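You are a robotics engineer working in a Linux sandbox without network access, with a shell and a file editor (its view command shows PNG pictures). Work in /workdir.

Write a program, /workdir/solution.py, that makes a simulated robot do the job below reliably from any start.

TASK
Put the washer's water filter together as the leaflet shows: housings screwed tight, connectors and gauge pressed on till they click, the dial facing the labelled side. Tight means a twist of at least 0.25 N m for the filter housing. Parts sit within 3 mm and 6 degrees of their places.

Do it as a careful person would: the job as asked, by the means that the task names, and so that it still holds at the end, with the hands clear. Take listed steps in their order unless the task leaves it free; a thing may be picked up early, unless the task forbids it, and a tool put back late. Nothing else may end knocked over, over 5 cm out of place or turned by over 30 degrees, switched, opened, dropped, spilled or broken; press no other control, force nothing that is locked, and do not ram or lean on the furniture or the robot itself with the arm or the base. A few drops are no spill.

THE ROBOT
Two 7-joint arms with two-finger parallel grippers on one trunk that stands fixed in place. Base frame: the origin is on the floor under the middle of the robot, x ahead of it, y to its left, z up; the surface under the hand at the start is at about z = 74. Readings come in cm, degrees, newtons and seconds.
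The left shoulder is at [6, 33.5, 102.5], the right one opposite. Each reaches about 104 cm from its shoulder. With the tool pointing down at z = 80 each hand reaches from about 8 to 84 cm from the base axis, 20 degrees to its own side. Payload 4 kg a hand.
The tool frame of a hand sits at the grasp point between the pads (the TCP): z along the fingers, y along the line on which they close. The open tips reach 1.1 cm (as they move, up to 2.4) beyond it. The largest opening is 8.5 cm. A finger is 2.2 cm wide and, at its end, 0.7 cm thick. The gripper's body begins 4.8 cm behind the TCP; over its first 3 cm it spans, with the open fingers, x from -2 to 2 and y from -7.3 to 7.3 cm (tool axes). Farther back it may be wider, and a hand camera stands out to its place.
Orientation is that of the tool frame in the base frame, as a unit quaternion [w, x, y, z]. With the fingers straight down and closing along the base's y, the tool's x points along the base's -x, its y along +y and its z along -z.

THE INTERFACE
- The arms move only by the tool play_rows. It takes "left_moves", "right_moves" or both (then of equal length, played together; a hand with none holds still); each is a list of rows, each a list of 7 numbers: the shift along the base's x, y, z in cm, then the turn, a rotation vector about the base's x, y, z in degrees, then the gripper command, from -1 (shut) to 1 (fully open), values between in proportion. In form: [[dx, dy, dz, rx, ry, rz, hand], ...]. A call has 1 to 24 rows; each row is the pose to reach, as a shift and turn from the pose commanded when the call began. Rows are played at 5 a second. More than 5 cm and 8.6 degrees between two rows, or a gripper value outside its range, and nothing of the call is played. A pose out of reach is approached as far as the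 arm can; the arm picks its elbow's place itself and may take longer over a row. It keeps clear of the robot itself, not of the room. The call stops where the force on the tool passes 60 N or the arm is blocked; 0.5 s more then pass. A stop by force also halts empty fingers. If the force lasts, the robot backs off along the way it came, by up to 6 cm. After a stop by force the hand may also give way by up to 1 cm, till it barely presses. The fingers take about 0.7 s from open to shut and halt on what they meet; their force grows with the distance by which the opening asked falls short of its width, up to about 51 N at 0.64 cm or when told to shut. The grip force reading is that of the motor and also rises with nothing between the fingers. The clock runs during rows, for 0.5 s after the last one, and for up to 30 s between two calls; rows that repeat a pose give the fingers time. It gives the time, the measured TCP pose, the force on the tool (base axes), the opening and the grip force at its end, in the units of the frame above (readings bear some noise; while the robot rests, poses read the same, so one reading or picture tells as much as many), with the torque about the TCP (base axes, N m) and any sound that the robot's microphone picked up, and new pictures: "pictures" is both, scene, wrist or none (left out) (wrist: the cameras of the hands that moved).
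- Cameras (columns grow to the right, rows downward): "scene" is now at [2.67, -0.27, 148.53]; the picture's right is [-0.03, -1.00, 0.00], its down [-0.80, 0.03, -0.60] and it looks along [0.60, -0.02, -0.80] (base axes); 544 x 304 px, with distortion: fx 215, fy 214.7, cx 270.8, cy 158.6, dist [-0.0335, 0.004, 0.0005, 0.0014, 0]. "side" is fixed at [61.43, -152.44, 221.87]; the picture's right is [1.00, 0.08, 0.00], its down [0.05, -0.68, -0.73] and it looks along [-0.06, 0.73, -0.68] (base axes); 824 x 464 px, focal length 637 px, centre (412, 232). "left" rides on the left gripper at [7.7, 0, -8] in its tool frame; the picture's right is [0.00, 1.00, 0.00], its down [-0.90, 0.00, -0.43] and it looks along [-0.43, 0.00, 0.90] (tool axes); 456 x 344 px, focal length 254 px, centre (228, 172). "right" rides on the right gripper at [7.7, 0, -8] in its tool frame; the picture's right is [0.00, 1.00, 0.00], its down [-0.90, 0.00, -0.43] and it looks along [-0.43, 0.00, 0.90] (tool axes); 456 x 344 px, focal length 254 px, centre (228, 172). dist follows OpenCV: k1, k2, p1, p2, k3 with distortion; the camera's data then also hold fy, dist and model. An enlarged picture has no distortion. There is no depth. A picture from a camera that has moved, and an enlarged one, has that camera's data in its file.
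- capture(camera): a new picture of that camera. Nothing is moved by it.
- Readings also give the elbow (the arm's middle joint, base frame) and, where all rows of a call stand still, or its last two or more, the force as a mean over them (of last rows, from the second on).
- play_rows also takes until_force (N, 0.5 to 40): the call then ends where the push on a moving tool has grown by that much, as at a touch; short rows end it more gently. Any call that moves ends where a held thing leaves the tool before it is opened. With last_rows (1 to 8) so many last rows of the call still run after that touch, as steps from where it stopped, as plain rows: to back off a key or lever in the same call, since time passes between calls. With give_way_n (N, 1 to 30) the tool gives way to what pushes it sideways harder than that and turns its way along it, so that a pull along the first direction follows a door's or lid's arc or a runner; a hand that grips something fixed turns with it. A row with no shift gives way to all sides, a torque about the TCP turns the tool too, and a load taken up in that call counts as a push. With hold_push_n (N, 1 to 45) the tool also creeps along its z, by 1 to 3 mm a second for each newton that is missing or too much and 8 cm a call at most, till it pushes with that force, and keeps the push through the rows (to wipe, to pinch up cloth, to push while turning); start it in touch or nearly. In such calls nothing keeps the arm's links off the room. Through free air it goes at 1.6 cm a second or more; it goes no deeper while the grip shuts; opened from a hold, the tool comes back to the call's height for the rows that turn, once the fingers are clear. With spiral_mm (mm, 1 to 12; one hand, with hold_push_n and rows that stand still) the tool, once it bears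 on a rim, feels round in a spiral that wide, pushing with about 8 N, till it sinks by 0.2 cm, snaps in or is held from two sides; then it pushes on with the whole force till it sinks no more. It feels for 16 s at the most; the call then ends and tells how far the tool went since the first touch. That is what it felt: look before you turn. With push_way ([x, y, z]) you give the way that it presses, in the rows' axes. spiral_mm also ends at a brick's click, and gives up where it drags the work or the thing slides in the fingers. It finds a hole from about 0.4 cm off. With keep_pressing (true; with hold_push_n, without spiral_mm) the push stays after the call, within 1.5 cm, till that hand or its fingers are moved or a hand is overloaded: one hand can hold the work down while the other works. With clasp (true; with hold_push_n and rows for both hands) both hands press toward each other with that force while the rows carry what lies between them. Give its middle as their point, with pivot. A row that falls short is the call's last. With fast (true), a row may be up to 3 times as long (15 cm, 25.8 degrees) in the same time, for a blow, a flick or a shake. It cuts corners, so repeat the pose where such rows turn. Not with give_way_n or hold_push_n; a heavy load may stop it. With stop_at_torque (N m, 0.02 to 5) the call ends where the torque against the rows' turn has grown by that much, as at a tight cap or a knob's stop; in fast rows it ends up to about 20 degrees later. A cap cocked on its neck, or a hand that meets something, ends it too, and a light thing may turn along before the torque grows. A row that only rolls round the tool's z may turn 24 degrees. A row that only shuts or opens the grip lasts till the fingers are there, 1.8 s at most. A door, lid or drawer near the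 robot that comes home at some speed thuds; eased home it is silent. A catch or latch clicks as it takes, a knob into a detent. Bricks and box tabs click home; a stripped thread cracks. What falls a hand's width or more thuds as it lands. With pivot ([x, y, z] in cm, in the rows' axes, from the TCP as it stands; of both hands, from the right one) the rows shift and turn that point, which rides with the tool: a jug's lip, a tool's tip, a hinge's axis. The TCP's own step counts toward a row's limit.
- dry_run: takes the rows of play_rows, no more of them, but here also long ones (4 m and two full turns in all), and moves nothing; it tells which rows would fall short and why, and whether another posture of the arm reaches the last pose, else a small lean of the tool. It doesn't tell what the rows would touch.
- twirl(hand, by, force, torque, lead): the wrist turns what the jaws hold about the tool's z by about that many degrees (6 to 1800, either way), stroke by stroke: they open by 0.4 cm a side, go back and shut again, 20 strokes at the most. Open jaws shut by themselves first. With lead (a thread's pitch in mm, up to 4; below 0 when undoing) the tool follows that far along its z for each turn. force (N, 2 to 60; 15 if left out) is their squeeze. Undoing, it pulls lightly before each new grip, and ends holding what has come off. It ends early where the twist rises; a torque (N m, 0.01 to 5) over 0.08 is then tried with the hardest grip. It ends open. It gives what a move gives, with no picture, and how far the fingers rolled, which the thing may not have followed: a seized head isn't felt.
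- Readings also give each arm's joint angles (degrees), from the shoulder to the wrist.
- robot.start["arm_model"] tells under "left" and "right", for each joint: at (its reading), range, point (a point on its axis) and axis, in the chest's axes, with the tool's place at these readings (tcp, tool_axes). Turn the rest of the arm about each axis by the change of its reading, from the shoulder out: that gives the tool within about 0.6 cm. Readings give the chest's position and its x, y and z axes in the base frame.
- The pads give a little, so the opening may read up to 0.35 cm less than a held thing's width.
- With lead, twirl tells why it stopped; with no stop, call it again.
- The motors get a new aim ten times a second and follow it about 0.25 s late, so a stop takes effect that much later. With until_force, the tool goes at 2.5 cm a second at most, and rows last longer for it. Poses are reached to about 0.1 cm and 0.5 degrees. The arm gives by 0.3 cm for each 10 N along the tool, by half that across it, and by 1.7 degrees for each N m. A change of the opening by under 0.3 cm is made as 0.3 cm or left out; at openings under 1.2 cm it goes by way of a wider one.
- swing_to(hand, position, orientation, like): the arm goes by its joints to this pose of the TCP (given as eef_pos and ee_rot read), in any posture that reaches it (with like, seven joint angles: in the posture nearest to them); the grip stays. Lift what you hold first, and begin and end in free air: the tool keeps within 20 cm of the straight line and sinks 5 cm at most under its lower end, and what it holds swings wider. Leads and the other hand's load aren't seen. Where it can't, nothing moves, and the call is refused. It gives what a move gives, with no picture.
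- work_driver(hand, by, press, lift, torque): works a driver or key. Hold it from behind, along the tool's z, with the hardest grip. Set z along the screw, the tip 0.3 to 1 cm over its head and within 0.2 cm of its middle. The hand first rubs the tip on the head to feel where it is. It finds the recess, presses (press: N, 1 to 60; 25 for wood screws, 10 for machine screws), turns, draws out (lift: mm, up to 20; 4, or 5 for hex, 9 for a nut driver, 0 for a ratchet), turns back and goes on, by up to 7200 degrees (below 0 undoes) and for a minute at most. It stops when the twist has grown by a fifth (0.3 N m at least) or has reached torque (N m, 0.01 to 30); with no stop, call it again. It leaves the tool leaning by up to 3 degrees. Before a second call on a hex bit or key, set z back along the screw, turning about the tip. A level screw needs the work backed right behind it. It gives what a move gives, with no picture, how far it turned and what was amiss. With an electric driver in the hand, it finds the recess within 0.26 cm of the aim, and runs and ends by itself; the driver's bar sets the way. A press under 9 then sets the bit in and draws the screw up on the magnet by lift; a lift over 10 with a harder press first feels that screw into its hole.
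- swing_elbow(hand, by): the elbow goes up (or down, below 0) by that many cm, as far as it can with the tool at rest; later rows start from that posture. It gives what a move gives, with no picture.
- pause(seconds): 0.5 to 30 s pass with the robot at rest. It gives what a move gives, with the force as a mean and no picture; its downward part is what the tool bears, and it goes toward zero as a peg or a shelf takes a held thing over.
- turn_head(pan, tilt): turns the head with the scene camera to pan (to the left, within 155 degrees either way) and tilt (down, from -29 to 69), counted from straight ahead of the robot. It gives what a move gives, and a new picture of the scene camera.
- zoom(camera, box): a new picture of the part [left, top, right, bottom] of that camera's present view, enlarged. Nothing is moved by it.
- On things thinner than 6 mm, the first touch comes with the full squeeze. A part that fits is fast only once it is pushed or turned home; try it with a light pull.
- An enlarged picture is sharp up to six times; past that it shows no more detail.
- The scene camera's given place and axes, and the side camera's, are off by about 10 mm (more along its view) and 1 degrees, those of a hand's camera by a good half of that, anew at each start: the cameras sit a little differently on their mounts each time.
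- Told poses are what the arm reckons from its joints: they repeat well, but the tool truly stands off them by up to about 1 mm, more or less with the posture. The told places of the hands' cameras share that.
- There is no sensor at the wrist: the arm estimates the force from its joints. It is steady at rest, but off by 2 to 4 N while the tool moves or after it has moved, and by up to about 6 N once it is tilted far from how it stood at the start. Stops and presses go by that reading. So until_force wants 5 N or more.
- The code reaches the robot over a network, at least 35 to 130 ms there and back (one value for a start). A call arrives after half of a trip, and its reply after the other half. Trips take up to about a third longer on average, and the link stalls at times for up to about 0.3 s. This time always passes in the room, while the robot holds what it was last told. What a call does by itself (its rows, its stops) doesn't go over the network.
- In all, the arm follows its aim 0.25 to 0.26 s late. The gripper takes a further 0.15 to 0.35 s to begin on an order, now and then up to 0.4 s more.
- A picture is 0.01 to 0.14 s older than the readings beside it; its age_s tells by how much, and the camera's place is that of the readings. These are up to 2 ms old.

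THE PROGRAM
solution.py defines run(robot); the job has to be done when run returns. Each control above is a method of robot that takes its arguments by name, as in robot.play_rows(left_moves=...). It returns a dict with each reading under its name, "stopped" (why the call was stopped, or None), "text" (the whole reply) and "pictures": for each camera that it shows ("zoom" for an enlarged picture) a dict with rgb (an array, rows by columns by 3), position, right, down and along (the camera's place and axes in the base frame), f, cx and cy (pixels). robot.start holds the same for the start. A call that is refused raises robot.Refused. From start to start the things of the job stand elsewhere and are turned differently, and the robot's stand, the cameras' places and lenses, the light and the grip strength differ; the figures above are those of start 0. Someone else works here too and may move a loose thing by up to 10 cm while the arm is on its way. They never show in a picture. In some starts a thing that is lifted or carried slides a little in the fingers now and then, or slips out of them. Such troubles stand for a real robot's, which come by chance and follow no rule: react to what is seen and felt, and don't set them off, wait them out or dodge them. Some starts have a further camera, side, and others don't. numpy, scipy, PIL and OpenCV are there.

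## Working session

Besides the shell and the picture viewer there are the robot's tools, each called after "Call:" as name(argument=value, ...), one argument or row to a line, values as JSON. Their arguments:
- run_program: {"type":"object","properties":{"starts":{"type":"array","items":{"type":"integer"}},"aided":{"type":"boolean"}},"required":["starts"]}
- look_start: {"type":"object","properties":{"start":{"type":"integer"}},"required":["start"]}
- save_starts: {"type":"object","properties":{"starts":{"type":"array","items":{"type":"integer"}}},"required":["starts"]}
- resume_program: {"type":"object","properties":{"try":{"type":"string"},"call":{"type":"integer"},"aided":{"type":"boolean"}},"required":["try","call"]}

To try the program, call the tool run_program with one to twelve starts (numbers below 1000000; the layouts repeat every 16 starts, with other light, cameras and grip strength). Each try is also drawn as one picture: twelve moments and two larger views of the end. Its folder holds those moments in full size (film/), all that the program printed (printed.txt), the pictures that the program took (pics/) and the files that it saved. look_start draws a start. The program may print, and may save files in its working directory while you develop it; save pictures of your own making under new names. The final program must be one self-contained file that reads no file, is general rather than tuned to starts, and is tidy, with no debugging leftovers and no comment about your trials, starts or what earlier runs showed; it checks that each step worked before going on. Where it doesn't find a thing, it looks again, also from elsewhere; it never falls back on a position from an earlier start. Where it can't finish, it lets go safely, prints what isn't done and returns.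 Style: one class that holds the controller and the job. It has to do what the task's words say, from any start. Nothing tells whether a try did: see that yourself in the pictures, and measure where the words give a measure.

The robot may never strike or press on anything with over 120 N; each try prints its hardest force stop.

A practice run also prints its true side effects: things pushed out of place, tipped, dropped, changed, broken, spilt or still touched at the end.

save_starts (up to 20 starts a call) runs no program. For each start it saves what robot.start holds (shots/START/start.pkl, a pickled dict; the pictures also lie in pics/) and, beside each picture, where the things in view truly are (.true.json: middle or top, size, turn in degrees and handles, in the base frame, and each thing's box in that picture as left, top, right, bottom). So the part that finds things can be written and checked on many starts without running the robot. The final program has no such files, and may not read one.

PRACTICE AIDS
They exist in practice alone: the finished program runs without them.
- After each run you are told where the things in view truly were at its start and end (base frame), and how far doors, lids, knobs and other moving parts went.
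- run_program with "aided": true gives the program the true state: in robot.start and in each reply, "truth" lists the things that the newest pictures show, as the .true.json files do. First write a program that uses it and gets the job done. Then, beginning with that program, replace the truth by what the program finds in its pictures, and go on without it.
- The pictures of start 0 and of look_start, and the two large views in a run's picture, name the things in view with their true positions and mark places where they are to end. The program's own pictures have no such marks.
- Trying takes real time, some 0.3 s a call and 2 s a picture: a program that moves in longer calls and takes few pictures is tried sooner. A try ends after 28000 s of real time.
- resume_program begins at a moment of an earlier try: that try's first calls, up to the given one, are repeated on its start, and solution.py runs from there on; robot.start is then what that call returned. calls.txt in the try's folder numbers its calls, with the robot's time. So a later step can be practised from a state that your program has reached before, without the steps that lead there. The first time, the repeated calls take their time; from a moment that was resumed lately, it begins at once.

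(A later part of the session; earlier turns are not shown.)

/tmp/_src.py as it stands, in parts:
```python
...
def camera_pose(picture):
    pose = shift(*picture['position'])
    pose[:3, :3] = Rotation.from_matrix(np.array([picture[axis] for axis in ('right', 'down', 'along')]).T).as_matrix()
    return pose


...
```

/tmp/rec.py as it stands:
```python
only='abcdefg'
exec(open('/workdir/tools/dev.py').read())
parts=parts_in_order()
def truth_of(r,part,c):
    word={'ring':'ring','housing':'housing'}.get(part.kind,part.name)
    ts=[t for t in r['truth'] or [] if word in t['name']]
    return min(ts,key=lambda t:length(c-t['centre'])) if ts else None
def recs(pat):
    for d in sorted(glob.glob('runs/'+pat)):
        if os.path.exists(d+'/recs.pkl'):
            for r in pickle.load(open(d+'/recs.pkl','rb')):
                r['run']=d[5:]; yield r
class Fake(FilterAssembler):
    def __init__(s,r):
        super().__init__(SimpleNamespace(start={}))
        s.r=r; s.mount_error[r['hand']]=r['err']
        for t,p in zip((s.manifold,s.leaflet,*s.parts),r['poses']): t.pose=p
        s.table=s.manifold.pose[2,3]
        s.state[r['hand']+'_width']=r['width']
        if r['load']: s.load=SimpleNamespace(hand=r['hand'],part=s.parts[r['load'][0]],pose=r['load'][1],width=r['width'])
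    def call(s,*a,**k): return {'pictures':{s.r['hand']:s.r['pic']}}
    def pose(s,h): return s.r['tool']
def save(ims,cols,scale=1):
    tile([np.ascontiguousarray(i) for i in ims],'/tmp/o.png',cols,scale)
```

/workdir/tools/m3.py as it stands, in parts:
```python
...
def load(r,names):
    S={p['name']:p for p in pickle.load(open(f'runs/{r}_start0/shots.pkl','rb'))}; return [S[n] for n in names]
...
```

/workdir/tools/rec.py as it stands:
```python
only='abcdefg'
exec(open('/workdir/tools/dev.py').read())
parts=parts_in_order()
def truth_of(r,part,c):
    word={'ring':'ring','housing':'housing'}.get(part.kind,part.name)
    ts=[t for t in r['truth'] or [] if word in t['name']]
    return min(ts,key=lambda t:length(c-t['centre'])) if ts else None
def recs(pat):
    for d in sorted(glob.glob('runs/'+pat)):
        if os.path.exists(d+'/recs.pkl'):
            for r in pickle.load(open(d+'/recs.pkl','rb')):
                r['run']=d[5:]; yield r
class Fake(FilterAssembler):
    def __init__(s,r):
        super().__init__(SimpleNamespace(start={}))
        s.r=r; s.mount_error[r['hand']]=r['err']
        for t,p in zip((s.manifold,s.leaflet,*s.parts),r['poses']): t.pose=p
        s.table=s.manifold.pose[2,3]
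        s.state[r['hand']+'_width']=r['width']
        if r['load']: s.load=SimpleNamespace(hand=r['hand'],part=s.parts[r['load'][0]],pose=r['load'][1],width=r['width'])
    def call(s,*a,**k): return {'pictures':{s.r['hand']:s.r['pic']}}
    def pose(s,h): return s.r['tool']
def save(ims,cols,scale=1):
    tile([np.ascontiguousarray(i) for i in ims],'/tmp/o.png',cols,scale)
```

Call:
run_program(
  starts=[0,1,2,3,4,5,6,7,9,10,13,14],
  aided=true,
)

```text
start 0: the program ran to its end; ended at 1255 s after 573 calls; force stops 0; side effects: none; picture: runs/028_start0/film.png
truly, at the start (base frame, cm): sealing ring middle [67.5, 10.7, 75.4], turned -90.0 degrees; sediment cartridge middle [72.0, -33.7, 78.0], turned 159.0 degrees; sealing ring middle [67.5, 2.0, 75.4], turned -90.0 degrees; carbon cartridge middle [78.9, -28.6, 78.0], turned -29.0 degrees; sealing ring middle [67.5, -6.7, 75.4], turned -90.0 degrees; resin cartridge middle [62.5, -31.5, 78.0], turned -56.0 degrees; mesh strainer middle [49.5, -31.3, 75.6], turned 34.0 degrees; filter housing middle [40.3, 6.8, 76.8], turned 65.0 degrees; filter housing middle [58.2, 25.2, 76.8], turned -79.0 degrees; filter housing middle [73.2, 33.5, 76.8], turned 87.0 degrees; inlet connector middle [77.0, -41.1, 75.4], turned 151.0 degrees; outlet connector middle [34.4, -26.0, 75.4], turned -124.0 degrees; pressure gauge middle [41.5, -5.4, 75.0], turned 3.0 degrees; leaflet middle [86.5, -1.4, 87.3], turned -79.0 degrees
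truly, at the end (base frame, cm): sealing ring middle [56.0, 5.3, 76.9], turned -67.0 degrees; sediment cartridge middle [56.0, 5.3, 82.3], turned -135.0 degrees; sealing ring middle [56.1, -2.9, 76.9], turned -62.0 degrees; carbon cartridge middle [56.0, -3.0, 82.3], turned 26.0 degrees; sealing ring middle [56.0, -11.1, 76.9], turned -71.0 degrees; resin cartridge middle [56.0, -11.2, 82.3], turned -15.0 degrees; mesh strainer middle [56.0, 11.6, 79.1], turned -58.0 degrees; filter housing middle [56.0, -11.2, 82.0], turned -66.0 degrees; filter housing middle [56.0, 5.2, 82.0], turned 84.0 degrees; filter housing middle [56.0, -3.0, 82.0], turned -134.0 degrees; inlet connector middle [56.0, 11.6, 80.5], turned -51.0 degrees; outlet connector middle [56.0, -17.6, 80.5], turned 177.0 degrees; pressure gauge middle [56.0, -22.2, 80.1], turned -91.0 degrees
Looking again, as spoiled.
Looking again, as the sealing ring of the sediment stage does not sit right.
Looking again, as spoiled.
Looking again, as spoiled.
Looking again, as stopped in row 6 (right hand): the held thing left the tool; the commanded pose is now the measured one.
Looking again, as the housing of the resin stage slipped out of the fingers.
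The filter is put together.

start 1: the program ran to its end; ended at 1062 s after 448 calls; force stops 0; side effects: none; picture: runs/028_start1/film.png
truly, at the start (base frame, cm): sealing ring middle [67.5, 20.7, 75.4], turned -90.0 degrees; sediment cartridge middle [42.6, -33.0, 78.0], turned 127.0 degrees; sealing ring middle [67.5, 12.0, 75.4], turned -90.0 degrees; carbon cartridge middle [53.5, -21.5, 78.0], turned 104.0 degrees; sealing ring middle [67.5, 3.3, 75.4], turned -90.0 degrees; resin cartridge middle [66.1, -22.1, 78.0], turned -103.0 degrees; mesh strainer middle [61.5, -38.1, 75.6], turned -144.0 degrees; filter housing middle [40.5, 23.7, 76.8], turned 35.0 degrees; filter housing middle [47.5, 40.7, 76.8], turned 19.0 degrees; filter housing middle [69.5, 47.7, 76.8], turned -111.0 degrees; inlet connector middle [82.2, -13.3, 75.4], turned 175.0 degrees; outlet connector middle [53.2, -30.6, 75.4], turned -85.0 degrees; pressure gauge middle [35.8, -16.1, 75.0], turned -163.0 degrees
truly, at the end (base frame, cm): sealing ring middle [55.9, 15.3, 76.9], turned -133.0 degrees; sediment cartridge middle [56.0, 15.2, 82.3], turned 107.0 degrees; sealing ring middle [56.0, 7.0, 76.9], turned -120.0 degrees; carbon cartridge middle [56.0, 7.0, 82.3], turned 175.0 degrees; sealing ring middle [56.0, -1.2, 76.9], turned -97.0 degrees; resin cartridge middle [56.0, -1.2, 82.3], turned -79.0 degrees; mesh strainer middle [56.0, 21.6, 79.1], turned -144.0 degrees; filter housing middle [56.0, -1.2, 82.0], turned 33.0 degrees; filter housing middle [56.0, 7.0, 82.0], turned 62.0 degrees; filter housing middle [56.0, 15.2, 82.0], turned 80.0 degrees; inlet connector middle [56.1, 21.6, 80.6], turned 125.0 degrees; outlet connector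 middle [56.0, -7.6, 80.5], turned 151.0 degrees; pressure gauge middle [56.0, -12.2, 80.1], turned -90.0 degrees
Looking again, as spoiled.
Looking again, as spoiled.
Looking again, as spoiled.
The filter is put together.

start 2: the program ran to its end; ended at 1214 s after 574 calls; force stops 1, the hardest at 60 N; side effects: none; picture: runs/028_start2/film.png
truly, at the start (base frame, cm): sealing ring middle [72.5, 5.7, 75.4], turned -90.0 degrees; sediment cartridge middle [75.7, -46.9, 78.0], turned -50.0 degrees; sealing ring middle [72.5, -3.0, 75.4], turned -90.0 degrees; carbon cartridge middle [62.4, -44.3, 78.0], turned 157.0 degrees; sealing ring middle [72.5, -11.7, 75.4], turned -90.0 degrees; resin cartridge middle [48.6, -19.3, 78.0], turned -104.0 degrees; mesh strainer middle [68.2, -16.2, 74.7], turned 91.0 degrees; filter housing middle [56.1, 19.5, 76.8], turned 128.0 degrees; filter housing middle [42.4, -1.8, 76.8], turned -65.0 degrees; filter housing middle [78.9, 24.6, 76.8], turned 150.0 degrees; inlet connector middle [59.9, -35.5, 75.4], turned 86.0 degrees; outlet connector middle [79.5, -17.6, 75.4], turned 86.0 degrees; pressure gauge middle [85.6, -38.9, 75.0], turned -75.0 degrees
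truly, at the end (base frame, cm): sealing ring middle [61.0, 0.1, 76.9], turned -130.0 degrees; sediment cartridge middle [61.0, 0.3, 82.3], turned -15.0 degrees; sealing ring middle [61.1, -8.0, 76.9], turned -89.0 degrees; carbon cartridge middle [61.0, -7.9, 82.3], turned -128.0 degrees; sealing ring middle [61.0, -16.3, 76.9], turned -63.0 degrees; resin cartridge middle [61.0, -16.2, 82.3], turned -78.0 degrees; mesh strainer middle [61.0, 6.6, 79.1], turned 160.0 degrees; filter housing middle [61.0, -8.0, 82.0], turned 12.0 degrees; filter housing middle [61.0, -16.2, 82.0], turned 6.0 degrees; filter housing middle [61.0, 0.2, 82.0], turned -44.0 degrees; inlet connector middle [61.0, 6.6, 80.5], turned -95.0 degrees; outlet connector middle [61.0, -22.6, 80.5], turned -89.0 degrees; pressure gauge middle [61.0, -27.2, 80.1], turned -89.0 degrees
Looking again, as spoiled.
Looking again, as spoiled.
Looking again, as spoiled.
Looking again, as the sealing ring of the resin stage does not sit right.
Looking again, as stopped in row 5 (left hand): the held thing left the tool; the commanded pose is now the measured one.
Looking again, as the housing of the sediment stage slipped out of the fingers.
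Looking again, as the housing of the sediment stage slipped out of the fingers.
Looking again, as the housing of the sediment stage slipped out of the fingers.
The filter is put together.

start 3: the program ran to its end; ended at 1171 s after 510 calls; force stops 0; side effects: none; picture: runs/028_start3/film.png
truly, at the start (base frame, cm): sealing ring middle [67.5, 15.7, 75.4], turned -90.0 degrees; sediment cartridge middle [69.5, -37.9, 78.0], turned -32.0 degrees; sealing ring middle [67.5, 7.0, 75.4], turned -90.0 degrees; carbon cartridge middle [39.3, -21.3, 78.0], turned 112.0 degrees; sealing ring middle [67.5, -1.7, 75.4], turned -90.0 degrees; resin cartridge middle [48.3, 4.0, 78.0], turned 31.0 degrees; mesh strainer middle [42.1, -2.0, 75.6], turned -156.0 degrees; filter housing middle [70.2, 29.2, 76.8], turned -87.0 degrees; filter housing middle [46.0, 40.9, 76.8], turned -123.0 degrees; filter housing middle [40.6, 20.7, 76.8], turned 24.0 degrees; inlet connector middle [71.1, -15.8, 75.4], turned -2.0 degrees; outlet connector middle [52.7, -26.6, 75.4], turned -154.0 degrees; pressure gauge middle [75.1, 6.4, 75.0], turned 171.0 degrees
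truly, at the end (base frame, cm): sealing ring middle [56.0, 10.3, 76.9], turned -94.0 degrees; sediment cartridge middle [56.0, 10.2, 82.3], turned -22.0 degrees; sealing ring middle [56.0, 1.9, 76.9], turned -76.0 degrees; carbon cartridge middle [56.0, 2.0, 82.3], turned -16.0 degrees; sealing ring middle [56.0, -6.1, 76.9], turned -66.0 degrees; resin cartridge middle [56.0, -6.2, 82.3], turned 24.0 degrees; mesh strainer middle [56.0, 16.6, 79.1], turned -97.0 degrees; filter housing middle [56.0, 2.0, 82.0], turned 68.0 degrees; filter housing middle [56.0, 10.2, 82.0], turned 59.0 degrees; filter housing middle [56.0, -6.2, 82.0], turned 9.0 degrees; inlet connector middle [56.0, 16.6, 80.5], turned -143.0 degrees; outlet connector middle [56.0, -12.6, 80.5], turned 126.0 degrees; pressure gauge middle [56.0, -17.2, 80.1], turned -90.0 degrees
Looking again, as spoiled.
Looking again, as spoiled.
Looking again, as spoiled.
The filter is put together.

start 4: the program ran to its end; ended at 1202 s after 508 calls; force stops 0; side effects: none; picture: runs/028_start4/film.png
truly, at the start (base frame, cm): sealing ring middle [72.5, 15.7, 75.4], turned -90.0 degrees; sediment cartridge middle [53.9, -29.3, 78.0], turned -35.0 degrees; sealing ring middle [72.5, 7.0, 75.4], turned -90.0 degrees; carbon cartridge middle [58.6, -39.2, 78.0], turned -122.0 degrees; sealing ring middle [72.5, -1.7, 75.4], turned -90.0 degrees; resin cartridge middle [45.1, -6.9, 78.0], turned 66.0 degrees; mesh strainer middle [76.2, -9.9, 74.7], turned 91.0 degrees; filter housing middle [43.5, 9.1, 76.8], turned 46.0 degrees; filter housing middle [38.9, 26.9, 76.8], turned -124.0 degrees; filter housing middle [59.3, 33.0, 76.8], turned 75.0 degrees; inlet connector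 middle [67.4, -19.5, 75.4], turned 93.0 degrees; outlet connector middle [90.6, -32.1, 75.4], turned -118.0 degrees; pressure gauge middle [75.5, -16.5, 75.5], turned 77.0 degrees; leaflet middle [89.5, 11.6, 87.3], turned -93.0 degrees
truly, at the end (base frame, cm): sediment cartridge middle [61.0, 10.2, 82.3], turned 22.0 degrees; sealing ring middle [61.0, 2.1, 76.9], turned -124.0 degrees; carbon cartridge middle [61.0, 2.0, 82.3], turned -76.0 degrees; resin cartridge middle [61.0, -6.2, 82.3], turned 19.0 degrees; mesh strainer middle [61.0, 16.6, 79.1], turned -56.0 degrees; filter housing middle [61.0, -6.2, 82.0], turned 6.0 degrees; filter housing middle [61.0, 10.2, 82.0], turned 55.0 degrees; filter housing middle [61.0, 2.0, 82.0], turned 174.0 degrees; inlet connector middle [61.0, 16.6, 80.5], turned 136.0 degrees; outlet connector middle [61.1, -12.5, 80.6], turned 96.0 degrees; pressure gauge middle [61.0, -17.2, 80.1], turned -90.0 degrees
Looking again, as spoiled.
Looking again, as spoiled.
Looking again, as spoiled.
Looking again, as the left hand missed the strainer.
The filter is put together.

start 5: the program ran to its end; ended at 1062 s after 442 calls; force stops 0; side effects: none; picture: runs/028_start5/film.png
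truly, at the start (base frame, cm): sealing ring middle [67.5, 20.7, 75.4], turned -90.0 degrees; sediment cartridge middle [42.6, -11.7, 78.0], turned -28.0 degrees; sealing ring middle [67.5, 12.0, 75.4], turned -90.0 degrees; carbon cartridge middle [62.1, -29.6, 78.0], turned -25.0 degrees; sealing ring middle [67.5, 3.3, 75.4], turned -90.0 degrees; resin cartridge middle [59.3, -21.5, 78.0], turned 100.0 degrees; mesh strainer middle [47.3, -6.1, 75.6], turned -65.0 degrees; filter housing middle [39.2, 24.8, 76.8], turned -10.0 degrees; filter housing middle [57.7, 51.5, 76.8], turned 87.0 degrees; filter housing middle [61.6, 38.0, 76.8], turned 106.0 degrees; inlet connector middle [82.5, -18.3, 75.4], turned -145.0 degrees; outlet connector middle [41.7, 3.6, 75.4], turned -90.0 degrees; pressure gauge middle [77.7, -0.2, 75.0], turned -1.0 degrees
truly, at the end (base frame, cm): sealing ring middle [55.9, 15.1, 76.9], turned -128.0 degrees; sediment cartridge middle [56.0, 15.2, 82.3], turned -15.0 degrees; sealing ring middle [56.0, 7.1, 76.9], turned -91.0 degrees; carbon cartridge middle [56.0, 7.0, 82.3], turned -11.0 degrees; sealing ring middle [55.9, -1.2, 76.9], turned -93.0 degrees; resin cartridge middle [56.0, -1.2, 82.3], turned 143.0 degrees; mesh strainer middle [56.0, 21.6, 79.1], turned -20.0 degrees; filter housing middle [56.0, -1.2, 82.0], turned 102.0 degrees; filter housing middle [56.0, 15.2, 82.0], turned 76.0 degrees; filter housing middle [56.0, 7.0, 82.0], turned -110.0 degrees; inlet connector middle [56.0, 21.6, 80.5], turned -150.0 degrees; outlet connector middle [56.1, -7.5, 80.6], turned 99.0 degrees; pressure gauge middle [56.0, -12.2, 80.1], turned -90.0 degrees
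Looking again, as spoiled.
Looking again, as spoiled.
Looking again, as spoiled.
The filter is put together.

start 6: the program ran to its end; ended at 1300 s after 575 calls; force stops 0; side effects: ut filter bowl0 on the floor; picture: runs/028_start6/film.png
truly, at the start (base frame, cm): sealing ring middle [67.5, 15.7, 75.4], turned -90.0 degrees; sediment cartridge middle [71.2, -41.6, 78.0], turned 176.0 degrees; sealing ring middle [67.5, 7.0, 75.4], turned -90.0 degrees; carbon cartridge middle [56.9, -41.2, 78.0], turned -164.0 degrees; sealing ring middle [67.5, -1.7, 75.4], turned -90.0 degrees; resin cartridge middle [47.1, -27.2, 78.0], turned 42.0 degrees; mesh strainer middle [64.6, -36.5, 75.6], turned 42.0 degrees; filter housing middle [43.9, 9.9, 76.8], turned -50.0 degrees; filter housing middle [59.0, 30.2, 76.8], turned 103.0 degrees; filter housing middle [77.3, 30.0, 76.8], turned 50.0 degrees; inlet connector middle [77.1, -34.4, 75.4], turned 38.0 degrees; outlet connector middle [36.5, -4.8, 75.4], turned 40.0 degrees; pressure gauge middle [58.1, -27.5, 75.0], turned 37.0 degrees
truly, at the end (base frame, cm): sealing ring middle [56.1, 10.2, 76.9], turned -119.0 degrees; sediment cartridge middle [56.0, 10.2, 82.3], turned -163.0 degrees; sealing ring middle [56.0, 2.1, 76.9], turned -88.0 degrees; carbon cartridge middle [56.0, 2.0, 82.3], turned -74.0 degrees; sealing ring middle [56.1, -6.1, 76.9], turned -92.0 degrees; resin cartridge middle [56.0, -6.1, 82.3], turned 97.0 degrees; mesh strainer middle [64.6, -36.5, 75.6], turned 42.0 degrees; filter housing middle [81.7, 11.4, 2.8], turned -175.0 degrees; filter housing middle [56.0, 2.0, 82.0], turned -164.0 degrees; filter housing middle [56.0, 10.2, 82.0], turned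 92.0 degrees; inlet connector middle [77.1, -34.4, 75.4], turned 38.0 degrees; outlet connector middle [36.5, -4.8, 75.4], turned 40.0 degrees; pressure gauge middle [58.1, -27.5, 75.0], turned 37.0 degrees
Looking again, as spoiled.
Looking again, as spoiled.
Looking again, as spoiled.
Looking again, as stopped in row 5 (right hand): the held thing left the tool; the commanded pose is now the measured one.
Looking again, as the housing of the resin stage slipped out of the fingers.
Looking again, as no hand can get at the housing of the resin stage.
Looking again, as the housing of the resin stage is not to be seen.
Looking again, as the housing of the resin stage is not to be seen.
Looking again, as the housing of the resin stage is not to be seen.
Stopped, as the housing of the resin stage could not be fitted.
Not fitted: housing of the resin stage, strainer, inlet connector, outlet connector, gauge.

start 7: the program ran to its end; ended at 1134 s after 526 calls; force stops 0; side effects: none; picture: runs/028_start7/film.png
truly, at the start (base frame, cm): sealing ring middle [67.5, 20.7, 75.4], turned -90.0 degrees; sediment cartridge middle [51.5, -38.7, 78.0], turned 16.0 degrees; sealing ring middle [67.5, 12.0, 75.4], turned -90.0 degrees; carbon cartridge middle [77.1, -24.1, 78.0], turned 87.0 degrees; sealing ring middle [67.5, 3.3, 75.4], turned -90.0 degrees; resin cartridge middle [66.7, -26.3, 78.0], turned 71.0 degrees; mesh strainer middle [71.9, -19.1, 75.6], turned -89.0 degrees; filter housing middle [73.8, 32.3, 76.8], turned -19.0 degrees; filter housing middle [59.1, 37.4, 76.8], turned -168.0 degrees; filter housing middle [34.0, 22.0, 76.8], turned 93.0 degrees; inlet connector middle [39.1, -2.5, 75.4], turned 152.0 degrees;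 outlet connector middle [58.6, -21.1, 75.4], turned -66.0 degrees; pressure gauge middle [43.8, 5.2, 75.0], turned -107.0 degrees
truly, at the end (base frame, cm): sealing ring middle [55.9, 15.3, 76.9], turned -84.0 degrees; sediment cartridge middle [56.0, 15.2, 82.3], turned 1.0 degrees; sealing ring middle [56.1, 7.0, 76.9], turned -101.0 degrees; carbon cartridge middle [56.0, 7.0, 82.3], turned 115.0 degrees; sealing ring middle [55.9, -1.1, 76.9], turned -107.0 degrees; resin cartridge middle [56.0, -1.2, 82.3], turned 134.0 degrees; mesh strainer middle [56.0, 21.6, 79.1], turned -104.0 degrees; filter housing middle [56.0, 7.0, 82.0], turned -134.0 degrees; filter housing middle [56.0, 15.2, 82.0], turned 91.0 degrees; filter housing middle [56.0, -1.2, 82.0], turned -130.0 degrees; inlet connector middle [56.1, 21.6, 80.5], turned 127.0 degrees; outlet connector middle [56.0, -7.6, 80.5], turned 153.0 degrees; pressure gauge middle [56.0, -12.2, 80.1], turned -89.0 degrees
Looking again, as spoiled.
Looking again, as spoiled.
Looking again, as spoiled.
Looking again, as the sealing ring of the resin stage does not sit right.
Looking again, as the housing of the carbon stage slipped out of the fingers.
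The filter is put together.

start 9: the program ran to its end; ended at 1197 s after 535 calls; force stops 0; side effects: none; picture: runs/028_start9/film.png
truly, at the start (base frame, cm): sealing ring middle [72.5, 5.7, 75.4], turned -90.0 degrees; sediment cartridge middle [79.6, -23.3, 78.0], turned -106.0 degrees; sealing ring middle [72.5, -3.0, 75.4], turned -90.0 degrees; carbon cartridge middle [45.5, -38.6, 78.0], turned 44.0 degrees; sealing ring middle [72.5, -11.7, 75.4], turned -90.0 degrees; resin cartridge middle [68.5, -41.9, 78.0], turned 9.0 degrees; mesh strainer middle [86.6, -49.9, 75.6], turned -128.0 degrees; filter housing middle [49.3, -5.4, 76.8], turned 109.0 degrees; filter housing middle [68.8, 20.6, 76.8], turned 50.0 degrees; filter housing middle [49.7, 23.8, 76.8], turned -114.0 degrees; inlet connector middle [80.9, -40.1, 75.4], turned 145.0 degrees; outlet connector middle [56.5, -49.2, 75.4], turned -23.0 degrees; pressure gauge middle [45.0, -16.8, 75.0], turned 132.0 degrees
truly, at the end (base frame, cm): sealing ring middle [60.9, 0.1, 76.9], turned -133.0 degrees; sediment cartridge middle [61.0, 0.2, 82.3], turned -59.0 degrees; sealing ring middle [60.9, -7.9, 76.9], turned -35.0 degrees; carbon cartridge middle [61.0, -8.0, 82.3], turned 15.0 degrees; sealing ring middle [61.0, -16.1, 76.9], turned -58.0 degrees; resin cartridge middle [61.0, -16.1, 82.3], turned 38.0 degrees; mesh strainer middle [61.0, 6.7, 79.1], turned 6.0 degrees; filter housing middle [61.0, -16.2, 82.0], turned -96.0 degrees; filter housing middle [61.0, -8.0, 82.0], turned 80.0 degrees; filter housing middle [61.0, 0.2, 82.0], turned 98.0 degrees; inlet connector middle [61.0, 6.6, 80.5], turned 14.0 degrees; outlet connector middle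 [61.0, -22.6, 80.5], turned -77.0 degrees; pressure gauge middle [61.0, -27.2, 80.1], turned -90.0 degrees
Looking again, as spoiled.
Looking again, as spoiled.
Looking again, as spoiled.
Looking again, as the carbon cartridge slipped out of the fingers.
The filter is put together.

start 10: the program ran to its end; ended at 1003 s after 417 calls; force stops 0; side effects: ut filter outlet is still touched; picture: runs/028_start10/film.png
truly, at the start (base frame, cm): sealing ring middle [72.5, 15.7, 75.4], turned -90.0 degrees; sediment cartridge middle [79.2, -12.5, 78.0], turned 155.0 degrees; sealing ring middle [72.5, 7.0, 75.4], turned -90.0 degrees; carbon cartridge middle [69.5, -29.4, 78.0], turned -72.0 degrees; sealing ring middle [72.5, -1.7, 75.4], turned -90.0 degrees; resin cartridge middle [59.3, -25.9, 78.0], turned 159.0 degrees; mesh strainer middle [45.5, -21.0, 75.6], turned -125.0 degrees; filter housing middle [46.6, 15.5, 76.8], turned -40.0 degrees; filter housing middle [63.2, 29.3, 76.8], turned 108.0 degrees; filter housing middle [75.1, 32.1, 76.8], turned 47.0 degrees; inlet connector middle [78.6, -29.2, 75.4], turned 18.0 degrees; outlet connector middle [86.5, -34.6, 75.4], turned -1.0 degrees; pressure gauge middle [82.7, -20.8, 75.0], turned 157.0 degrees
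truly, at the end (base frame, cm): sealing ring middle [61.1, 10.1, 76.9], turned -88.0 degrees; sediment cartridge middle [61.0, 10.2, 82.3], turned -173.0 degrees; sealing ring middle [61.1, 2.0, 76.9], turned -115.0 degrees; carbon cartridge middle [61.0, 2.0, 82.3], turned -24.0 degrees; sealing ring middle [61.0, -6.3, 76.9], turned -28.0 degrees; resin cartridge middle [61.0, -6.2, 82.3], turned 168.0 degrees; mesh strainer middle [61.0, 16.6, 79.1], turned -64.0 degrees; filter housing middle [61.0, -6.2, 82.0], turned -94.0 degrees; filter housing middle [61.0, 2.0, 82.0], turned -169.0 degrees; filter housing middle [61.0, 10.2, 82.0], turned 87.0 degrees; inlet connector middle [61.0, 16.6, 80.5], turned -123.0 degrees; outlet connector middle [86.1, -34.5, 92.8], turned 115.0 degrees; pressure gauge middle [82.7, -20.8, 75.0], turned 157.0 degrees
Looking again, as the sealing ring of the sediment stage slipped out of the fingers.
Looking again, as the sealing ring of the sediment stage does not sit right.
Looking again, as spoiled.
Looking again, as the sealing ring of the carbon stage does not sit right.
Looking again, as spoiled.
Looking again, as the sealing ring of the resin stage does not sit right.
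Looking again, as the right hand has no room with the outlet connector.
Looking again, as the right hand has no room with the outlet connector.
Looking again, as the right hand has no room with the outlet connector.
Looking again, as the right hand has no room with the outlet connector.
Looking again, as the right hand has no room with the outlet connector.
Looking again, as the right hand has no room with the outlet connector.
Looking again, as the right hand has no room with the outlet connector.
Looking again, as the right hand has no room with the outlet connector.
CRASH

start 13: the program ran to its end; ended at 1088 s after 453 calls; force stops 0; side effects: none; picture: runs/028_start13/film.png
truly, at the start (base frame, cm): sealing ring middle [72.5, 15.7, 75.4], turned -90.0 degrees; sediment cartridge middle [42.5, -13.3, 78.0], turned -32.0 degrees; sealing ring middle [72.5, 7.0, 75.4], turned -90.0 degrees; carbon cartridge middle [59.5, -33.1, 78.0], turned 28.0 degrees; sealing ring middle [72.5, -1.7, 75.4], turned -90.0 degrees; resin cartridge middle [81.0, -5.9, 78.0], turned -82.0 degrees; mesh strainer middle [45.8, -31.2, 75.6], turned -79.0 degrees; filter housing middle [46.5, 0.5, 76.8], turned -13.0 degrees; filter housing middle [55.8, 36.9, 76.8], turned -11.0 degrees; filter housing middle [73.6, 35.5, 76.8], turned -160.0 degrees; inlet connector middle [76.7, -36.8, 75.4], turned -103.0 degrees; outlet connector middle [49.8, -13.4, 75.4], turned -81.0 degrees; pressure gauge middle [65.1, -23.5, 75.1], turned 158.0 degrees
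truly, at the end (base frame, cm): sealing ring middle [61.0, 10.2, 76.9], turned -78.0 degrees; sediment cartridge middle [61.0, 10.2, 82.3], turned 14.0 degrees; sealing ring middle [61.1, 2.0, 76.9], turned -139.0 degrees; carbon cartridge middle [61.0, 2.0, 82.3], turned 45.0 degrees; sealing ring middle [60.9, -6.3, 76.9], turned -36.0 degrees; resin cartridge middle [61.0, -6.2, 82.3], turned -84.0 degrees; mesh strainer middle [61.0, 16.6, 79.1], turned 70.0 degrees; filter housing middle [61.0, -6.2, 82.0], turned -91.0 degrees; filter housing middle [61.0, 10.2, 82.0], turned 83.0 degrees; filter housing middle [61.0, 2.0, 82.0], turned 44.0 degrees; inlet connector middle [61.0, 16.6, 80.5], turned -1.0 degrees; outlet connector middle [61.0, -12.6, 80.5], turned 130.0 degrees; pressure gauge middle [61.0, -17.2, 80.1], turned -90.0 degrees
Looking again, as spoiled.
Looking again, as spoiled.
Looking again, as spoiled.
The filter is put together.

start 14: the program ran to its end; ended at 1171 s after 522 calls; force stops 0; side effects: none; picture: runs/028_start14/film.png
truly, at the start (base frame, cm): sealing ring middle [72.5, 15.7, 75.4], turned -90.0 degrees; sediment cartridge middle [57.9, -28.2, 78.0], turned -23.0 degrees; sealing ring middle [72.5, 7.0, 75.4], turned -90.0 degrees; carbon cartridge middle [86.5, -32.5, 78.0], turned -65.0 degrees; sealing ring middle [72.5, -1.7, 75.4], turned -90.0 degrees; resin cartridge middle [42.5, -20.1, 78.0], turned -95.0 degrees; mesh strainer middle [63.7, -43.2, 75.6], turned 39.0 degrees; filter housing middle [38.6, 6.5, 76.8], turned -65.0 degrees; filter housing middle [55.6, 26.1, 76.8], turned -160.0 degrees; filter housing middle [85.0, 29.6, 76.8], turned 45.0 degrees; inlet connector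 middle [60.9, -37.1, 75.4], turned 118.0 degrees; outlet connector middle [50.3, -12.6, 75.4], turned -114.0 degrees; pressure gauge middle [48.1, -3.9, 75.0], turned 70.0 degrees
truly, at the end (base frame, cm): sealing ring middle [61.0, 10.3, 76.9], turned -89.0 degrees; sediment cartridge middle [61.0, 10.3, 82.3], turned 39.0 degrees; sealing ring middle [60.9, 2.0, 76.9], turned -128.0 degrees; carbon cartridge middle [61.0, 2.1, 82.3], turned -35.0 degrees; sealing ring middle [61.0, -6.1, 76.9], turned -39.0 degrees; resin cartridge middle [61.0, -6.1, 82.3], turned -138.0 degrees; mesh strainer middle [61.0, 16.7, 79.1], turned -157.0 degrees; filter housing middle [61.0, -6.2, 82.0], turned 95.0 degrees; filter housing middle [61.0, 10.2, 82.0], turned 70.0 degrees; filter housing middle [61.0, 2.0, 82.0], turned 174.0 degrees; inlet connector middle [61.0, 16.6, 80.5], turned -13.0 degrees; outlet connector middle [61.0, -12.6, 80.5], turned 36.0 degrees; pressure gauge middle [61.0, -17.2, 80.1], turned -92.0 degrees
Looking again, as spoiled.
Looking again, as spoiled.
Looking again, as spoiled.
The filter is put together.
```

```bash
cd /workdir && grep -n -B8 -A32 "row 5 (right hand): the held" runs/028_start6/log.txt | cut -c1-200 | head -60; echo ......; grep -B10 -A2 -m1 "has no room" runs/028_start10/log.txt | cut -c1-200; echo ......; grep -B8 -A10 -m1 "missed the" runs/028_start4/log.txt | cut -c1-200; echo ......; grep -B6 -A50 -m1 "row 5 (left hand): the held" runs/028_start2/log.txt | cut -c1-200
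```

```text
70-[244 t=559]    twirl 1200 790.0 5 None
71-[245 t=589]    twirl 200 200.0 3 None
72-[246 t=604]    twirl 200 72.0 3 the twist at the wrist rose to the torque asked for
73-[247 t=616]    twirl 200 0.0 2 the twist at the wrist rose to the torque asked for
74-[249 t=618]  inspect (array([0.04, 0.03, 0.02]), np.float64(0.72)) at [56.04  1.99 82.04] tilt 1 err [ 0.04 -0.01  0.04] true tilt 0
75-[249 t=618] PLAN housing of the resin stage at [43.82  9.81 76.82] tilt 90 err [-0.0 right hold 9 w 5.17 [ 50. -35.  74.] tilt 0 2.8s
76-[254 t=632]  locate at [43.93  9.78 76.8 ] tilt 90 err [ 0.03 -0.12  0.  ] true tilt 92
77-[258 t=638]  take w 5.11 gf 50.2 off [-0.02 -0.02 -0.04 -0.25 -0.03 -0.2 ] F [-0.5, -1.1, 0.0]
78:[260 t=641]    STOP row 5 (right hand): the held thing left the tool [] z 88.83 F [-2.0, -1.5, -1.0] T [0.41, -0.22, -0.15] {}
79:PRINT Looking again, as stopped in row 5 (right hand): the held thing left the tool; the commanded pose is now the measured one.
80-[261 t=641]    CALLFAIL play_rows the housing of the resin stage slipped out of the fingers None
81-PRINT Looking again, as the housing of the resin stage slipped out of the fingers.
82-[265 t=646]  inspect None NONE
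83-[275 t=652] stock: leaflet [81.91  0.8  74.21] missing ['housing of the resin stage']
84-[275 t=652]  LOOK from above left [45. 10. 74.]
85-[279 t=664]  LOOK from above left [62. 10. 74.]
86-[283 t=675]  LOOK from above left [78. 10. 74.]
87-[287 t=686]  LOOK from above left [80. 36. 74.]
88-[291 t=694]  LOOK from above left [60. 40. 74.]
89-[295 t=702]  LOOK from above left [40. 36. 74.]
90-[299 t=711]  LOOK from above right [ 45. -10.  74.]
91-[302 t=720]    STOP  ['heard: thud'] z 101.49 F [-2.6, -2.4, -2.3] T [0.49, -0.01, -0.19] {}
92-[305 t=722]  LOOK from above right [ 62. -10.  74.]
93-[309 t=733]  LOOK from above right [ 78. -10.  74.]
94-[313 t=746]  LOOK from above right [ 80. -36.  74.]
95-[317 t=753] PLAN housing of the resin stage at [ 58.79 -16.41  80.3 ] tilt 90 err [  right hold 4 w 5.17 [ 55. -42.  74.] tilt 0 3.4s
96-[320 t=763]  LOOK from above right [ 58.79 -16.41  80.3 ]
97-[324 t=768]  locate at [56.05  2.18 81.53] tilt 0 err [ 0.05  0.18 -0.47] true tilt 0
98-[324 t=768] NOPLAN housing of the resin stage at [56.05  2.18 81.53] tilt 0 err [ 0.05  0.18 -0.47] true tilt 0
99-PRINT Looking again, as no hand can get at the housing of the resin stage.
100-[328 t=780]  inspect None NONE
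101-[338 t=785] stock: leaflet [81.91  0.8  74.21] missing ['housing of the resin stage']
102-[338 t=785]  LOOK from above left [45. 10. 74.]
103-[342 t=797]  LOOK from above left [62. 10. 74.]
104-[346 t=808]  LOOK from above left [78. 10. 74.]
105-[350 t=820]  LOOK from above left [80. 36. 74.]
106-[354 t=828]  LOOK from above left [60. 40. 74.]
107-[358 t=836]  LOOK from above left [40. 36. 74.]
108-[362 t=846]  LOOK from above right [ 45. -10.  74.]
109-[368 t=856]  LOOK from above right [ 62. -10.  74.]
110-[372 t=868] NOPLAN housing of the resin stage at [55.02 13.81 79.33] tilt 96 err [-0.98  3.61 -2.67] true tilt 0
111-[372 t=868] PUSH housing of the resin stage at [55.02 13.81 79.33] tilt 96 err [-0.98  3.61 -2.67] true tilt 0 left [50.38  8.69 81.64] [ 0.01 11.    0.  ] lean 14 8.0s
......
[385 t=949]  locate at [54.96 27.95 77.  ] tilt 0 err [-0.04 -0.05 -0.  ] true tilt 0
[389 t=955]  take w 1.24 gf 43.6 off [ 0.03  0.1   0.02  0.27 -0.1  -0.14] F [0.2, 1.2, 1.9]
[393 t=959]  load change [ 0.05 -0.02 -0.03  0.21 -0.07 -0.  ] 9] tilt 0 err [-0.03 -0.08 -0.01] true tilt 1 agree 0.76 w 1.2
[393 t=959]  seat [60.98 16.57 77.5 ] [0.09 0.  ]
[397 t=968]    STOP row 15 (left hand): it sank and bears again, or is held from two sides ['the left tool went since the first touch: [0.02, -0.07, -1.39]', 'heard: snap'] z 83.73 F [-3.2, 0.9, 4.2] 
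[400 t=970]  inspect (array([ 0.04, -0.03,  0.03]), np.float64(0.73)) at [60.95 16.54 80.52] tilt 1 err [-0.05 -0.06  0.02] true tilt 0
[400 t=970] PLAN outlet connector at [ 86.55 -34.65  75.37] tilt 90 err [  right hold 23 w 2.76 [ 60.   -25.    75.37] tilt 90 11.0s
[405 t=986]  locate at [ 86.4  -34.51  75.36] tilt 90 err [-0.1   0.09 -0.04] true tilt 90
[408 t=991]  feel left 0.28
[409 t=992]  take w 2.76 gf 43.8 off [-0.12  0.04 -0.19 -0.21  0.15  0.2 ] F [0.2, -0.9, 2.2]
PRINT Looking again, as the right hand has no room with the outlet connector.
PRINT Looking again, as the right hand has no room with the outlet connector.
PRINT Looking again, as the right hand has no room with the outlet connector.
......
[274 t=776]  inspect (array([ 0.04, -0.03,  0.17]), np.float64(0.7)) at [61.09 -6.31 82.2 ] tilt 1 err [ 0.09 -0.11  0.2 ] true tilt 0
[274 t=776] PLAN strainer at [ 76.25 -10.04  74.7 ] tilt 90 err [  right hold 23 w 1.35 [50.8  15.39 74.7 ] tilt 90 8.4s
[277 t=787]  locate at [ 76.16 -10.11  74.7 ] tilt 90 err [-0.04 -0.21  0.  ] true tilt 90
[281 t=795]  take w 1.27 gf 47.3 off [ 0.02  0.    0.03 -0.17 -0.07  0.06] F [-0.1, 1.2, 2.9]
[285 t=802]  load change [ 0.   -0.04  0.02  0.12 -0.07  0.01]  tilt 90 err [-0.01 -0.05 -0.02] true tilt 90 agree 0.86 w 1.27
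[289 t=807] PLAN strainer at [50.05 13.95 74.71] tilt 90 err [ 0.0 left hold 5 w 1.35 [50. 14. 74.] tilt 0 9.0s
[294 t=820]  locate at [50.05 13.99 74.7 ] tilt 90 err [ 0.05 -0.11  0.  ] true tilt 90
[298 t=828]  take w 0.0 gf 33.9 off [-0.04 -0.01  0.04  0.14 -0.23 -0.02] F [-3.6, 2.6, 0.7]
PRINT Looking again, as the left hand missed the strainer.
[304 t=835]  inspect None NONE
[314 t=840] stock: leaflet [79.61 12.   74.32] missing []
[314 t=840] PLAN strainer at [42.34 18.64 74.7 ] tilt 90 err [-0.0 left hold 5 w 1.35 [55. 28. 74.] tilt 0 3.5s
[317 t=857]  locate at [42.36 18.61 74.7 ] tilt 90 err [-0.04 -0.09  0.  ] true tilt 90
[321 t=863]  take w 1.4 gf 46.8 off [-0.03  0.01 -0.07  0.09  0.08  0.35] F [-0.9, -0.7, 1.3]
[325 t=873]    SWING 3.9
[327 t=874]  load change [-0.02  0.04 -0.    0.11 -0.09  0.01] 1] tilt 0 err [ 0.04  0.01 -0.09] true tilt 1 agree 0.75 w 1.36
[331 t=880] PLAN strainer at [55.03 28.   75.52] tilt 0 err [ 0.03 left hold 0 w 1.35 seat 2.9s
[334 t=884]  locate at [54.95 27.91 75.6 ] tilt 0 err [-0.05  0.01  0.  ] true tilt 0
[338 t=890]  take w 1.4 gf 46.5 off [-0.05 -0.06 -0.01 -0.24  0.11 -0.11] F [-1.3, -0.1, 2.6]
......
[175 t=259]  load change [-0.    0.02 -0.05 -0.13 -0.07  0.  ] 9] tilt 1 err [-0.05  0.05 -0.01] true tilt 0 agree 0.92 w 3.67
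[175 t=259]  seat [ 60.97 -16.14  78.3 ] [ 0. -0.]
[181 t=266]  inspect (array([ 0.13, -0.09, -0.07]), np.float64(0.89)) at [ 61.06 -16.23  82.23] tilt 1 err [ 0.06 -0.03 -0.07] true tilt 0
[181 t=266] PLAN housing of the sediment stage at [78.79 24.63 76.83] tilt 90 err [-0.1 left hold 9 w 5.17 [65. 28. 74.] tilt 0 3.0s
[186 t=278]  locate at [78.81 24.73 76.81] tilt 90 err [-0.09  0.13  0.01] true tilt 92
[190 t=285]  take w 5.11 gf 48.8 off [-0.   -0.04  0.09  0.25  0.05 -0.03] F [0.9, -1.8, 0.2]
[192 t=287]    STOP row 5 (left hand): the held thing left the tool [] z 82.27 F [0.6, -1.9, 0.9] T [0.35, 0.13, 0.07] {}
PRINT Looking again, as stopped in row 5 (left hand): the held thing left the tool; the commanded pose is now the measured one.
[193 t=288]    CALLFAIL play_rows the housing of the sediment stage slipped out of the fingers None
PRINT Looking again, as the housing of the sediment stage slipped out of the fingers.
[200 t=298]  inspect None NONE
[210 t=304] stock: leaflet [87.59 -4.15 74.25] missing []
[210 t=304] PLAN housing of the sediment stage at [55.98 19.51 76.82] tilt 90 err [-0.1 left hold 4 w 5.17 [60. 21. 74.] tilt 0 6.4s
[213 t=315]  locate at [56.04 19.65 76.81] tilt 90 err [-0.06  0.15  0.01] true tilt 92
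[216 t=319]    SWING 1.8
[220 t=326]  take w 5.17 gf 49.8 off [0.1  0.01 0.05 0.02 0.07 0.2 ] F [1.3, -1.0, 0.7]
[222 t=328]    CALLFAIL play_rows the housing of the sediment stage slipped out of the fingers stopped in row 4 (left hand): the held thing left the tool; the commanded pose is now the measured one
PRINT Looking again, as the housing of the sediment stage slipped out of the fingers.
[228 t=336]  inspect None NONE
[238 t=341] stock: leaflet [87.59 -4.15 74.25] missing []
[238 t=341] PLAN housing of the sediment stage at [71.36 13.56 76.83] tilt 90 err [-0.1 left hold 9 w 5.17 [65. 21. 74.] tilt 0 3.1s
[241 t=351]  locate at [71.41 13.67 76.81] tilt 90 err [-0.09  0.17  0.11] true tilt 92
[245 t=358]  take w 5.2 gf 49.7 off [-0.08  0.05  0.05  0.11  0.14  0.14] F [1.7, -0.8, 0.0]
[247 t=360]    CALLFAIL play_rows the housing of the sediment stage slipped out of the fingers stopped in row 5 (left hand): the held thing left the tool; the commanded pose is now the measured one
PRINT Looking again, as the housing of the sediment stage slipped out of the fingers.
[254 t=371]  inspect None NONE
[264 t=376] stock: leaflet [87.59 -4.14 74.25] missing []
[264 t=376] PLAN housing of the sediment stage at [66.07 21.47 76.83] tilt 90 err [-0.1 left hold 5 w 5.17 [65. 21. 74.] tilt 0 2.9s
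[267 t=394]    SWING 7.0
[269 t=394]  locate at [66.12 21.53 76.81] tilt 90 err [-0.08  0.03  0.01] true tilt 92
[273 t=401]  take w 5.2 gf 49.2 off [-0.02 -0.03 -0.04 -0.1  -0.17 -0.03] F [1.8, -1.0, -0.7]
[277 t=410]    SWING 2.1
[279 t=411]  load change [ 0.06  0.13  0.04  1.28 -0.29 -0.01] 1.38] tilt 1 err [0.02 0.1  0.08] true tilt 2 agree 0.63 w 5.2
[281 t=414]  feel left 0.3
[283 t=416] PLAN housing of the sediment stage at [64.98 20.91 78.97] tilt 0 err [-0.02 left hold 0 w 5.17 seat 0.8s
[286 t=420]  locate at [64.99 20.89 78.83] tilt 0 err [-0.01  0.09  0.03] true tilt 0
[291 t=428]  take w 5.2 gf 49.1 off [-0.05 -0.03 -0.04  0.02 -0.05 -0.24] F [0.0, -0.7, -0.8]
[295 t=432]  load change [-0.09  0.03 -0.01 -0.01  0.61  0.  ] 6] tilt 1 err [-0.03  0.06 -0.04] true tilt 0 agree 0.72 w 5.17
[295 t=432]  seat [60.97  0.26 77.2 ] [ 0. -0.]
[302 t=507]    twirl 1200 930.0 6 None
[303 t=534]    twirl 200 143.0 3 the twist at the wrist rose to the torque asked for
[304 t=546]    twirl 200 1.0 2 the twist at the wrist rose to the torque asked for
[306 t=547]  inspect (array([-0.01,  0.04,  0.07]), np.float64(0.72)) at [60.95  0.27 82.1 ] tilt 0 err [-0.05  0.07  0.1 ] true tilt 0
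[306 t=547] PLAN housing of the carbon stage at [28.95  7.55 76.82] tilt 90 err [-0.0 right hold 15 w 5.17 [ 45. -28.  74.] tilt 0 3.2s
[311 t=560]  locate at [29.01  7.52 76.81] tilt 90 err [0.01 0.02 0.01] true tilt 92
[315 t=566]  take w 5.08 gf 48.9 off [-0.05 -0.08 -0.02  0.05  0.16  0.34] F [-0.4, 0.4, 2.7]
[319 t=574]  load change [-0.09 -0.01  0.04 -0.67 -0.19  0.01] 7] tilt 1 err [-0.01 -0.27  0.07] true tilt 3 agree 0.63 w 5.11
[321 t=577]  feel left 0.37
[323 t=580] PLAN housing of the carbon stage at [ 45.03 -27.94  79.04] tilt 0 err [ 0 right hold 0 w 5.17 seat 0.7s
[326 t=584]  locate at [ 45.   -27.87  78.83] tilt 0 err [-0.    0.03  0.03] true tilt 0
[330 t=591]  take w 5.17 gf 48.6 off [ 0.   -0.01  0.04  0.26 -0.05 -0.22] F [0.3, 1.9, 1.4]
[334 t=596]  load change [-0.05 -0.08 -0.02 -0.57 -0.02  0.  ] 1] tilt 1 err [-0.09 -0.05 -0.09] true tilt 0 agree 0.8 w 5.17
[334 t=596]  seat [60.97 -7.94 77.2 ] [0. 0.]
[341 t=672]    twirl 1200 960.0 6 None
[342 t=698]    twirl 200 119.0 3 the twist at the wrist rose to the torque asked for
[343 t=710]    twirl 200 1.0 2 the twist at the wrist rose to the torque asked for
[345 t=711]  inspect (array([-0.02, -0.04, -0.01]), np.float64(0.71)) at [60.99 -7.99 82.02] tilt 1 err [-0.01  0.01  0.02] true tilt 0
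```

View /workdir/runs/028_start6/film.png

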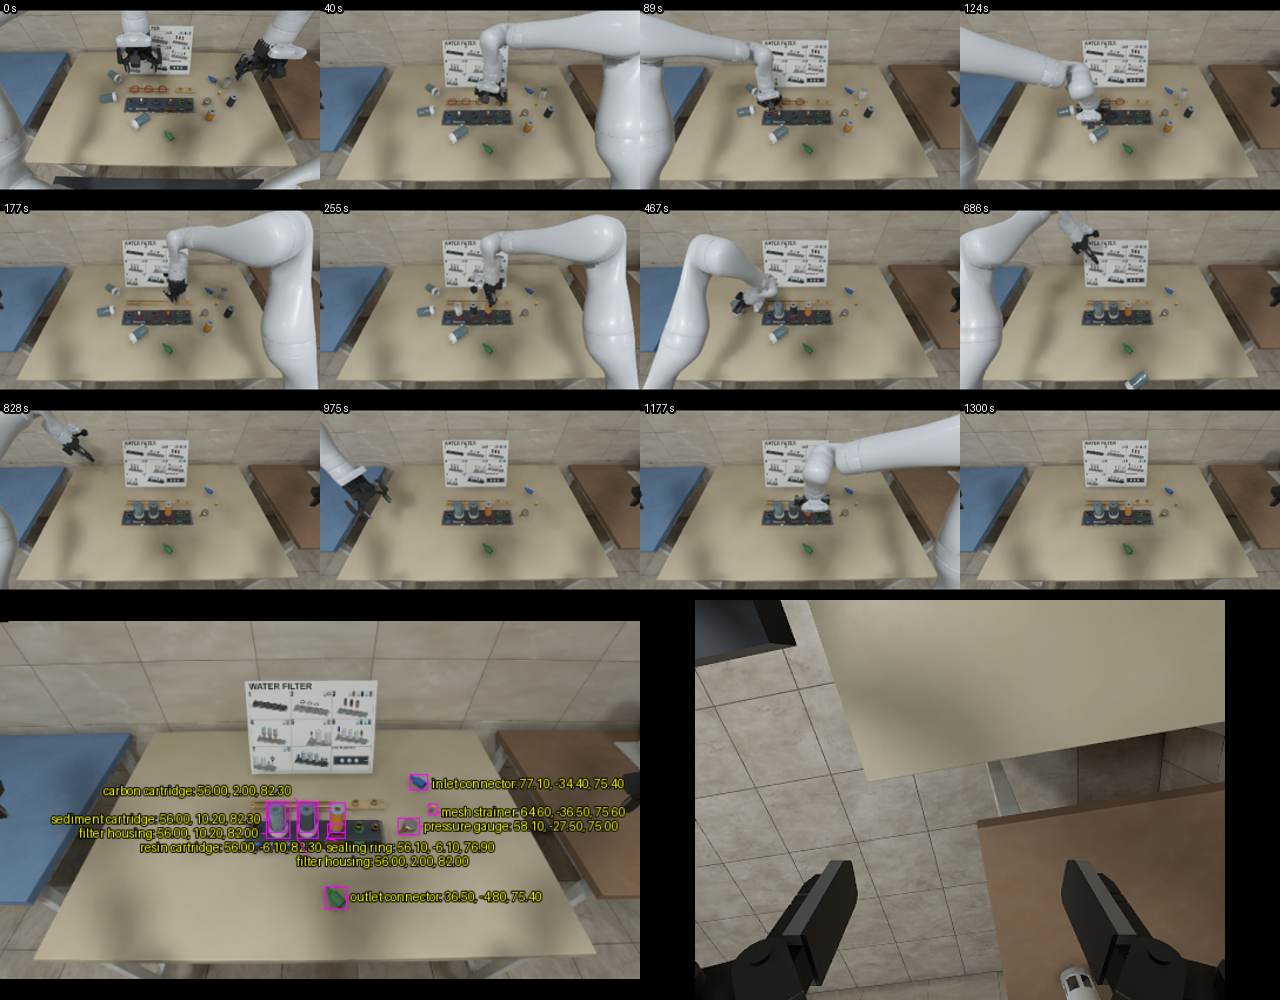

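```bash
cd /workdir && cat > /tmp/a.py <<'E'
exec(open('/workdir/tools/rec.py').read())
ims=[]
for n in (0,2,6,9,11,13):
    s=pickle.load(open(f'shots/{n}/start.pkl','rb')); p=s['pictures']['scene']
    im=cv2.resize(p['rgb'],None,fx=1.4,fy=1.4); cam=camera_pose(p)
    def pr(P):
        l=(np.array(P,float)-cam[:3,3])@cam[:3,:3]
        return cv2.projectPoints(l[None],np.zeros(3),np.zeros(3),np.array([[p['f'],0,p['cx']],[0,p['f'],p['cy']],[0,0,1]]),np.array(p.get('dist',[0]*5),float))[0][0,0]*1.4
    for x in (15,20,25,105,110,115):
        for y in range(-80,81,10): cv2.circle(im,tuple(int(v) for v in pr((x,y,74))),1,(255,0,0) if x in(20,110) else (0,0,255),-1)
    for y in (-70,-60,60,70):
        for x in range(30,101,10): cv2.circle(im,tuple(int(v) for v in pr((x,y,74))),1,(255,0,0) if abs(y)==60 else (0,0,255),-1)
    ims.append(im)
save(ims,2)
E
python /tmp/a.py; grep -B3 -A3 "passed\|60 N\|force" runs/028_start2/log.txt | cut -c1-250 | head -20
```

```text
[547 t=1166]  inspect (array([ 0.02, -0.02,  0.02]), np.float64(0.65)) at [ 61.02 -27.19  80.12] tilt 0 err [ 0.02  0.01 -0.08] true tilt 0 yaw 93.0 dial 0.0
[553 t=1179]  take w 2.0 gf 50.0 off [ 0.02 -0.08  0.05  0.11  0.35  0.06] F [0.6, 1.0, 1.3]
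[561 t=1190]  inspect (array([ 0.04,  0.01, -0.07]), np.float64(0.71)) at [ 61.07 -27.14  80.03] tilt 0 err [ 0.07 -0.04 -0.17] true tilt 0 yaw -178.4 dial 0.09949622166246852
[565 t=1199]    STOP row 5 (right hand): the force on the tool passed its limit at 60 N (the readings are from after the stop) ['heard: snap'] z 85.8 F [-2.7, 0.4, 2.1] T [-0.11, -0.27, 0.36] {'hold_push_n': 45.0}
[570 t=1205]  inspect (array([ 0.05, -0.03, -0.14]), np.float64(0.7)) at [ 61.06 -27.18  79.96] tilt 0 err [ 0.06  0.02 -0.14] true tilt 0 yaw -177.7 dial 0.09571788413098237
[570 t=1205]  inspect (array([ 0.05, -0.03, -0.14]), np.float64(0.7)) at [ 61.06 -27.18  79.96] tilt 0 err [ 0.06  0.02 -0.14] true tilt 0 yaw -177.7 dial 0.09571788413098237
PRINT The filter is put together.
```

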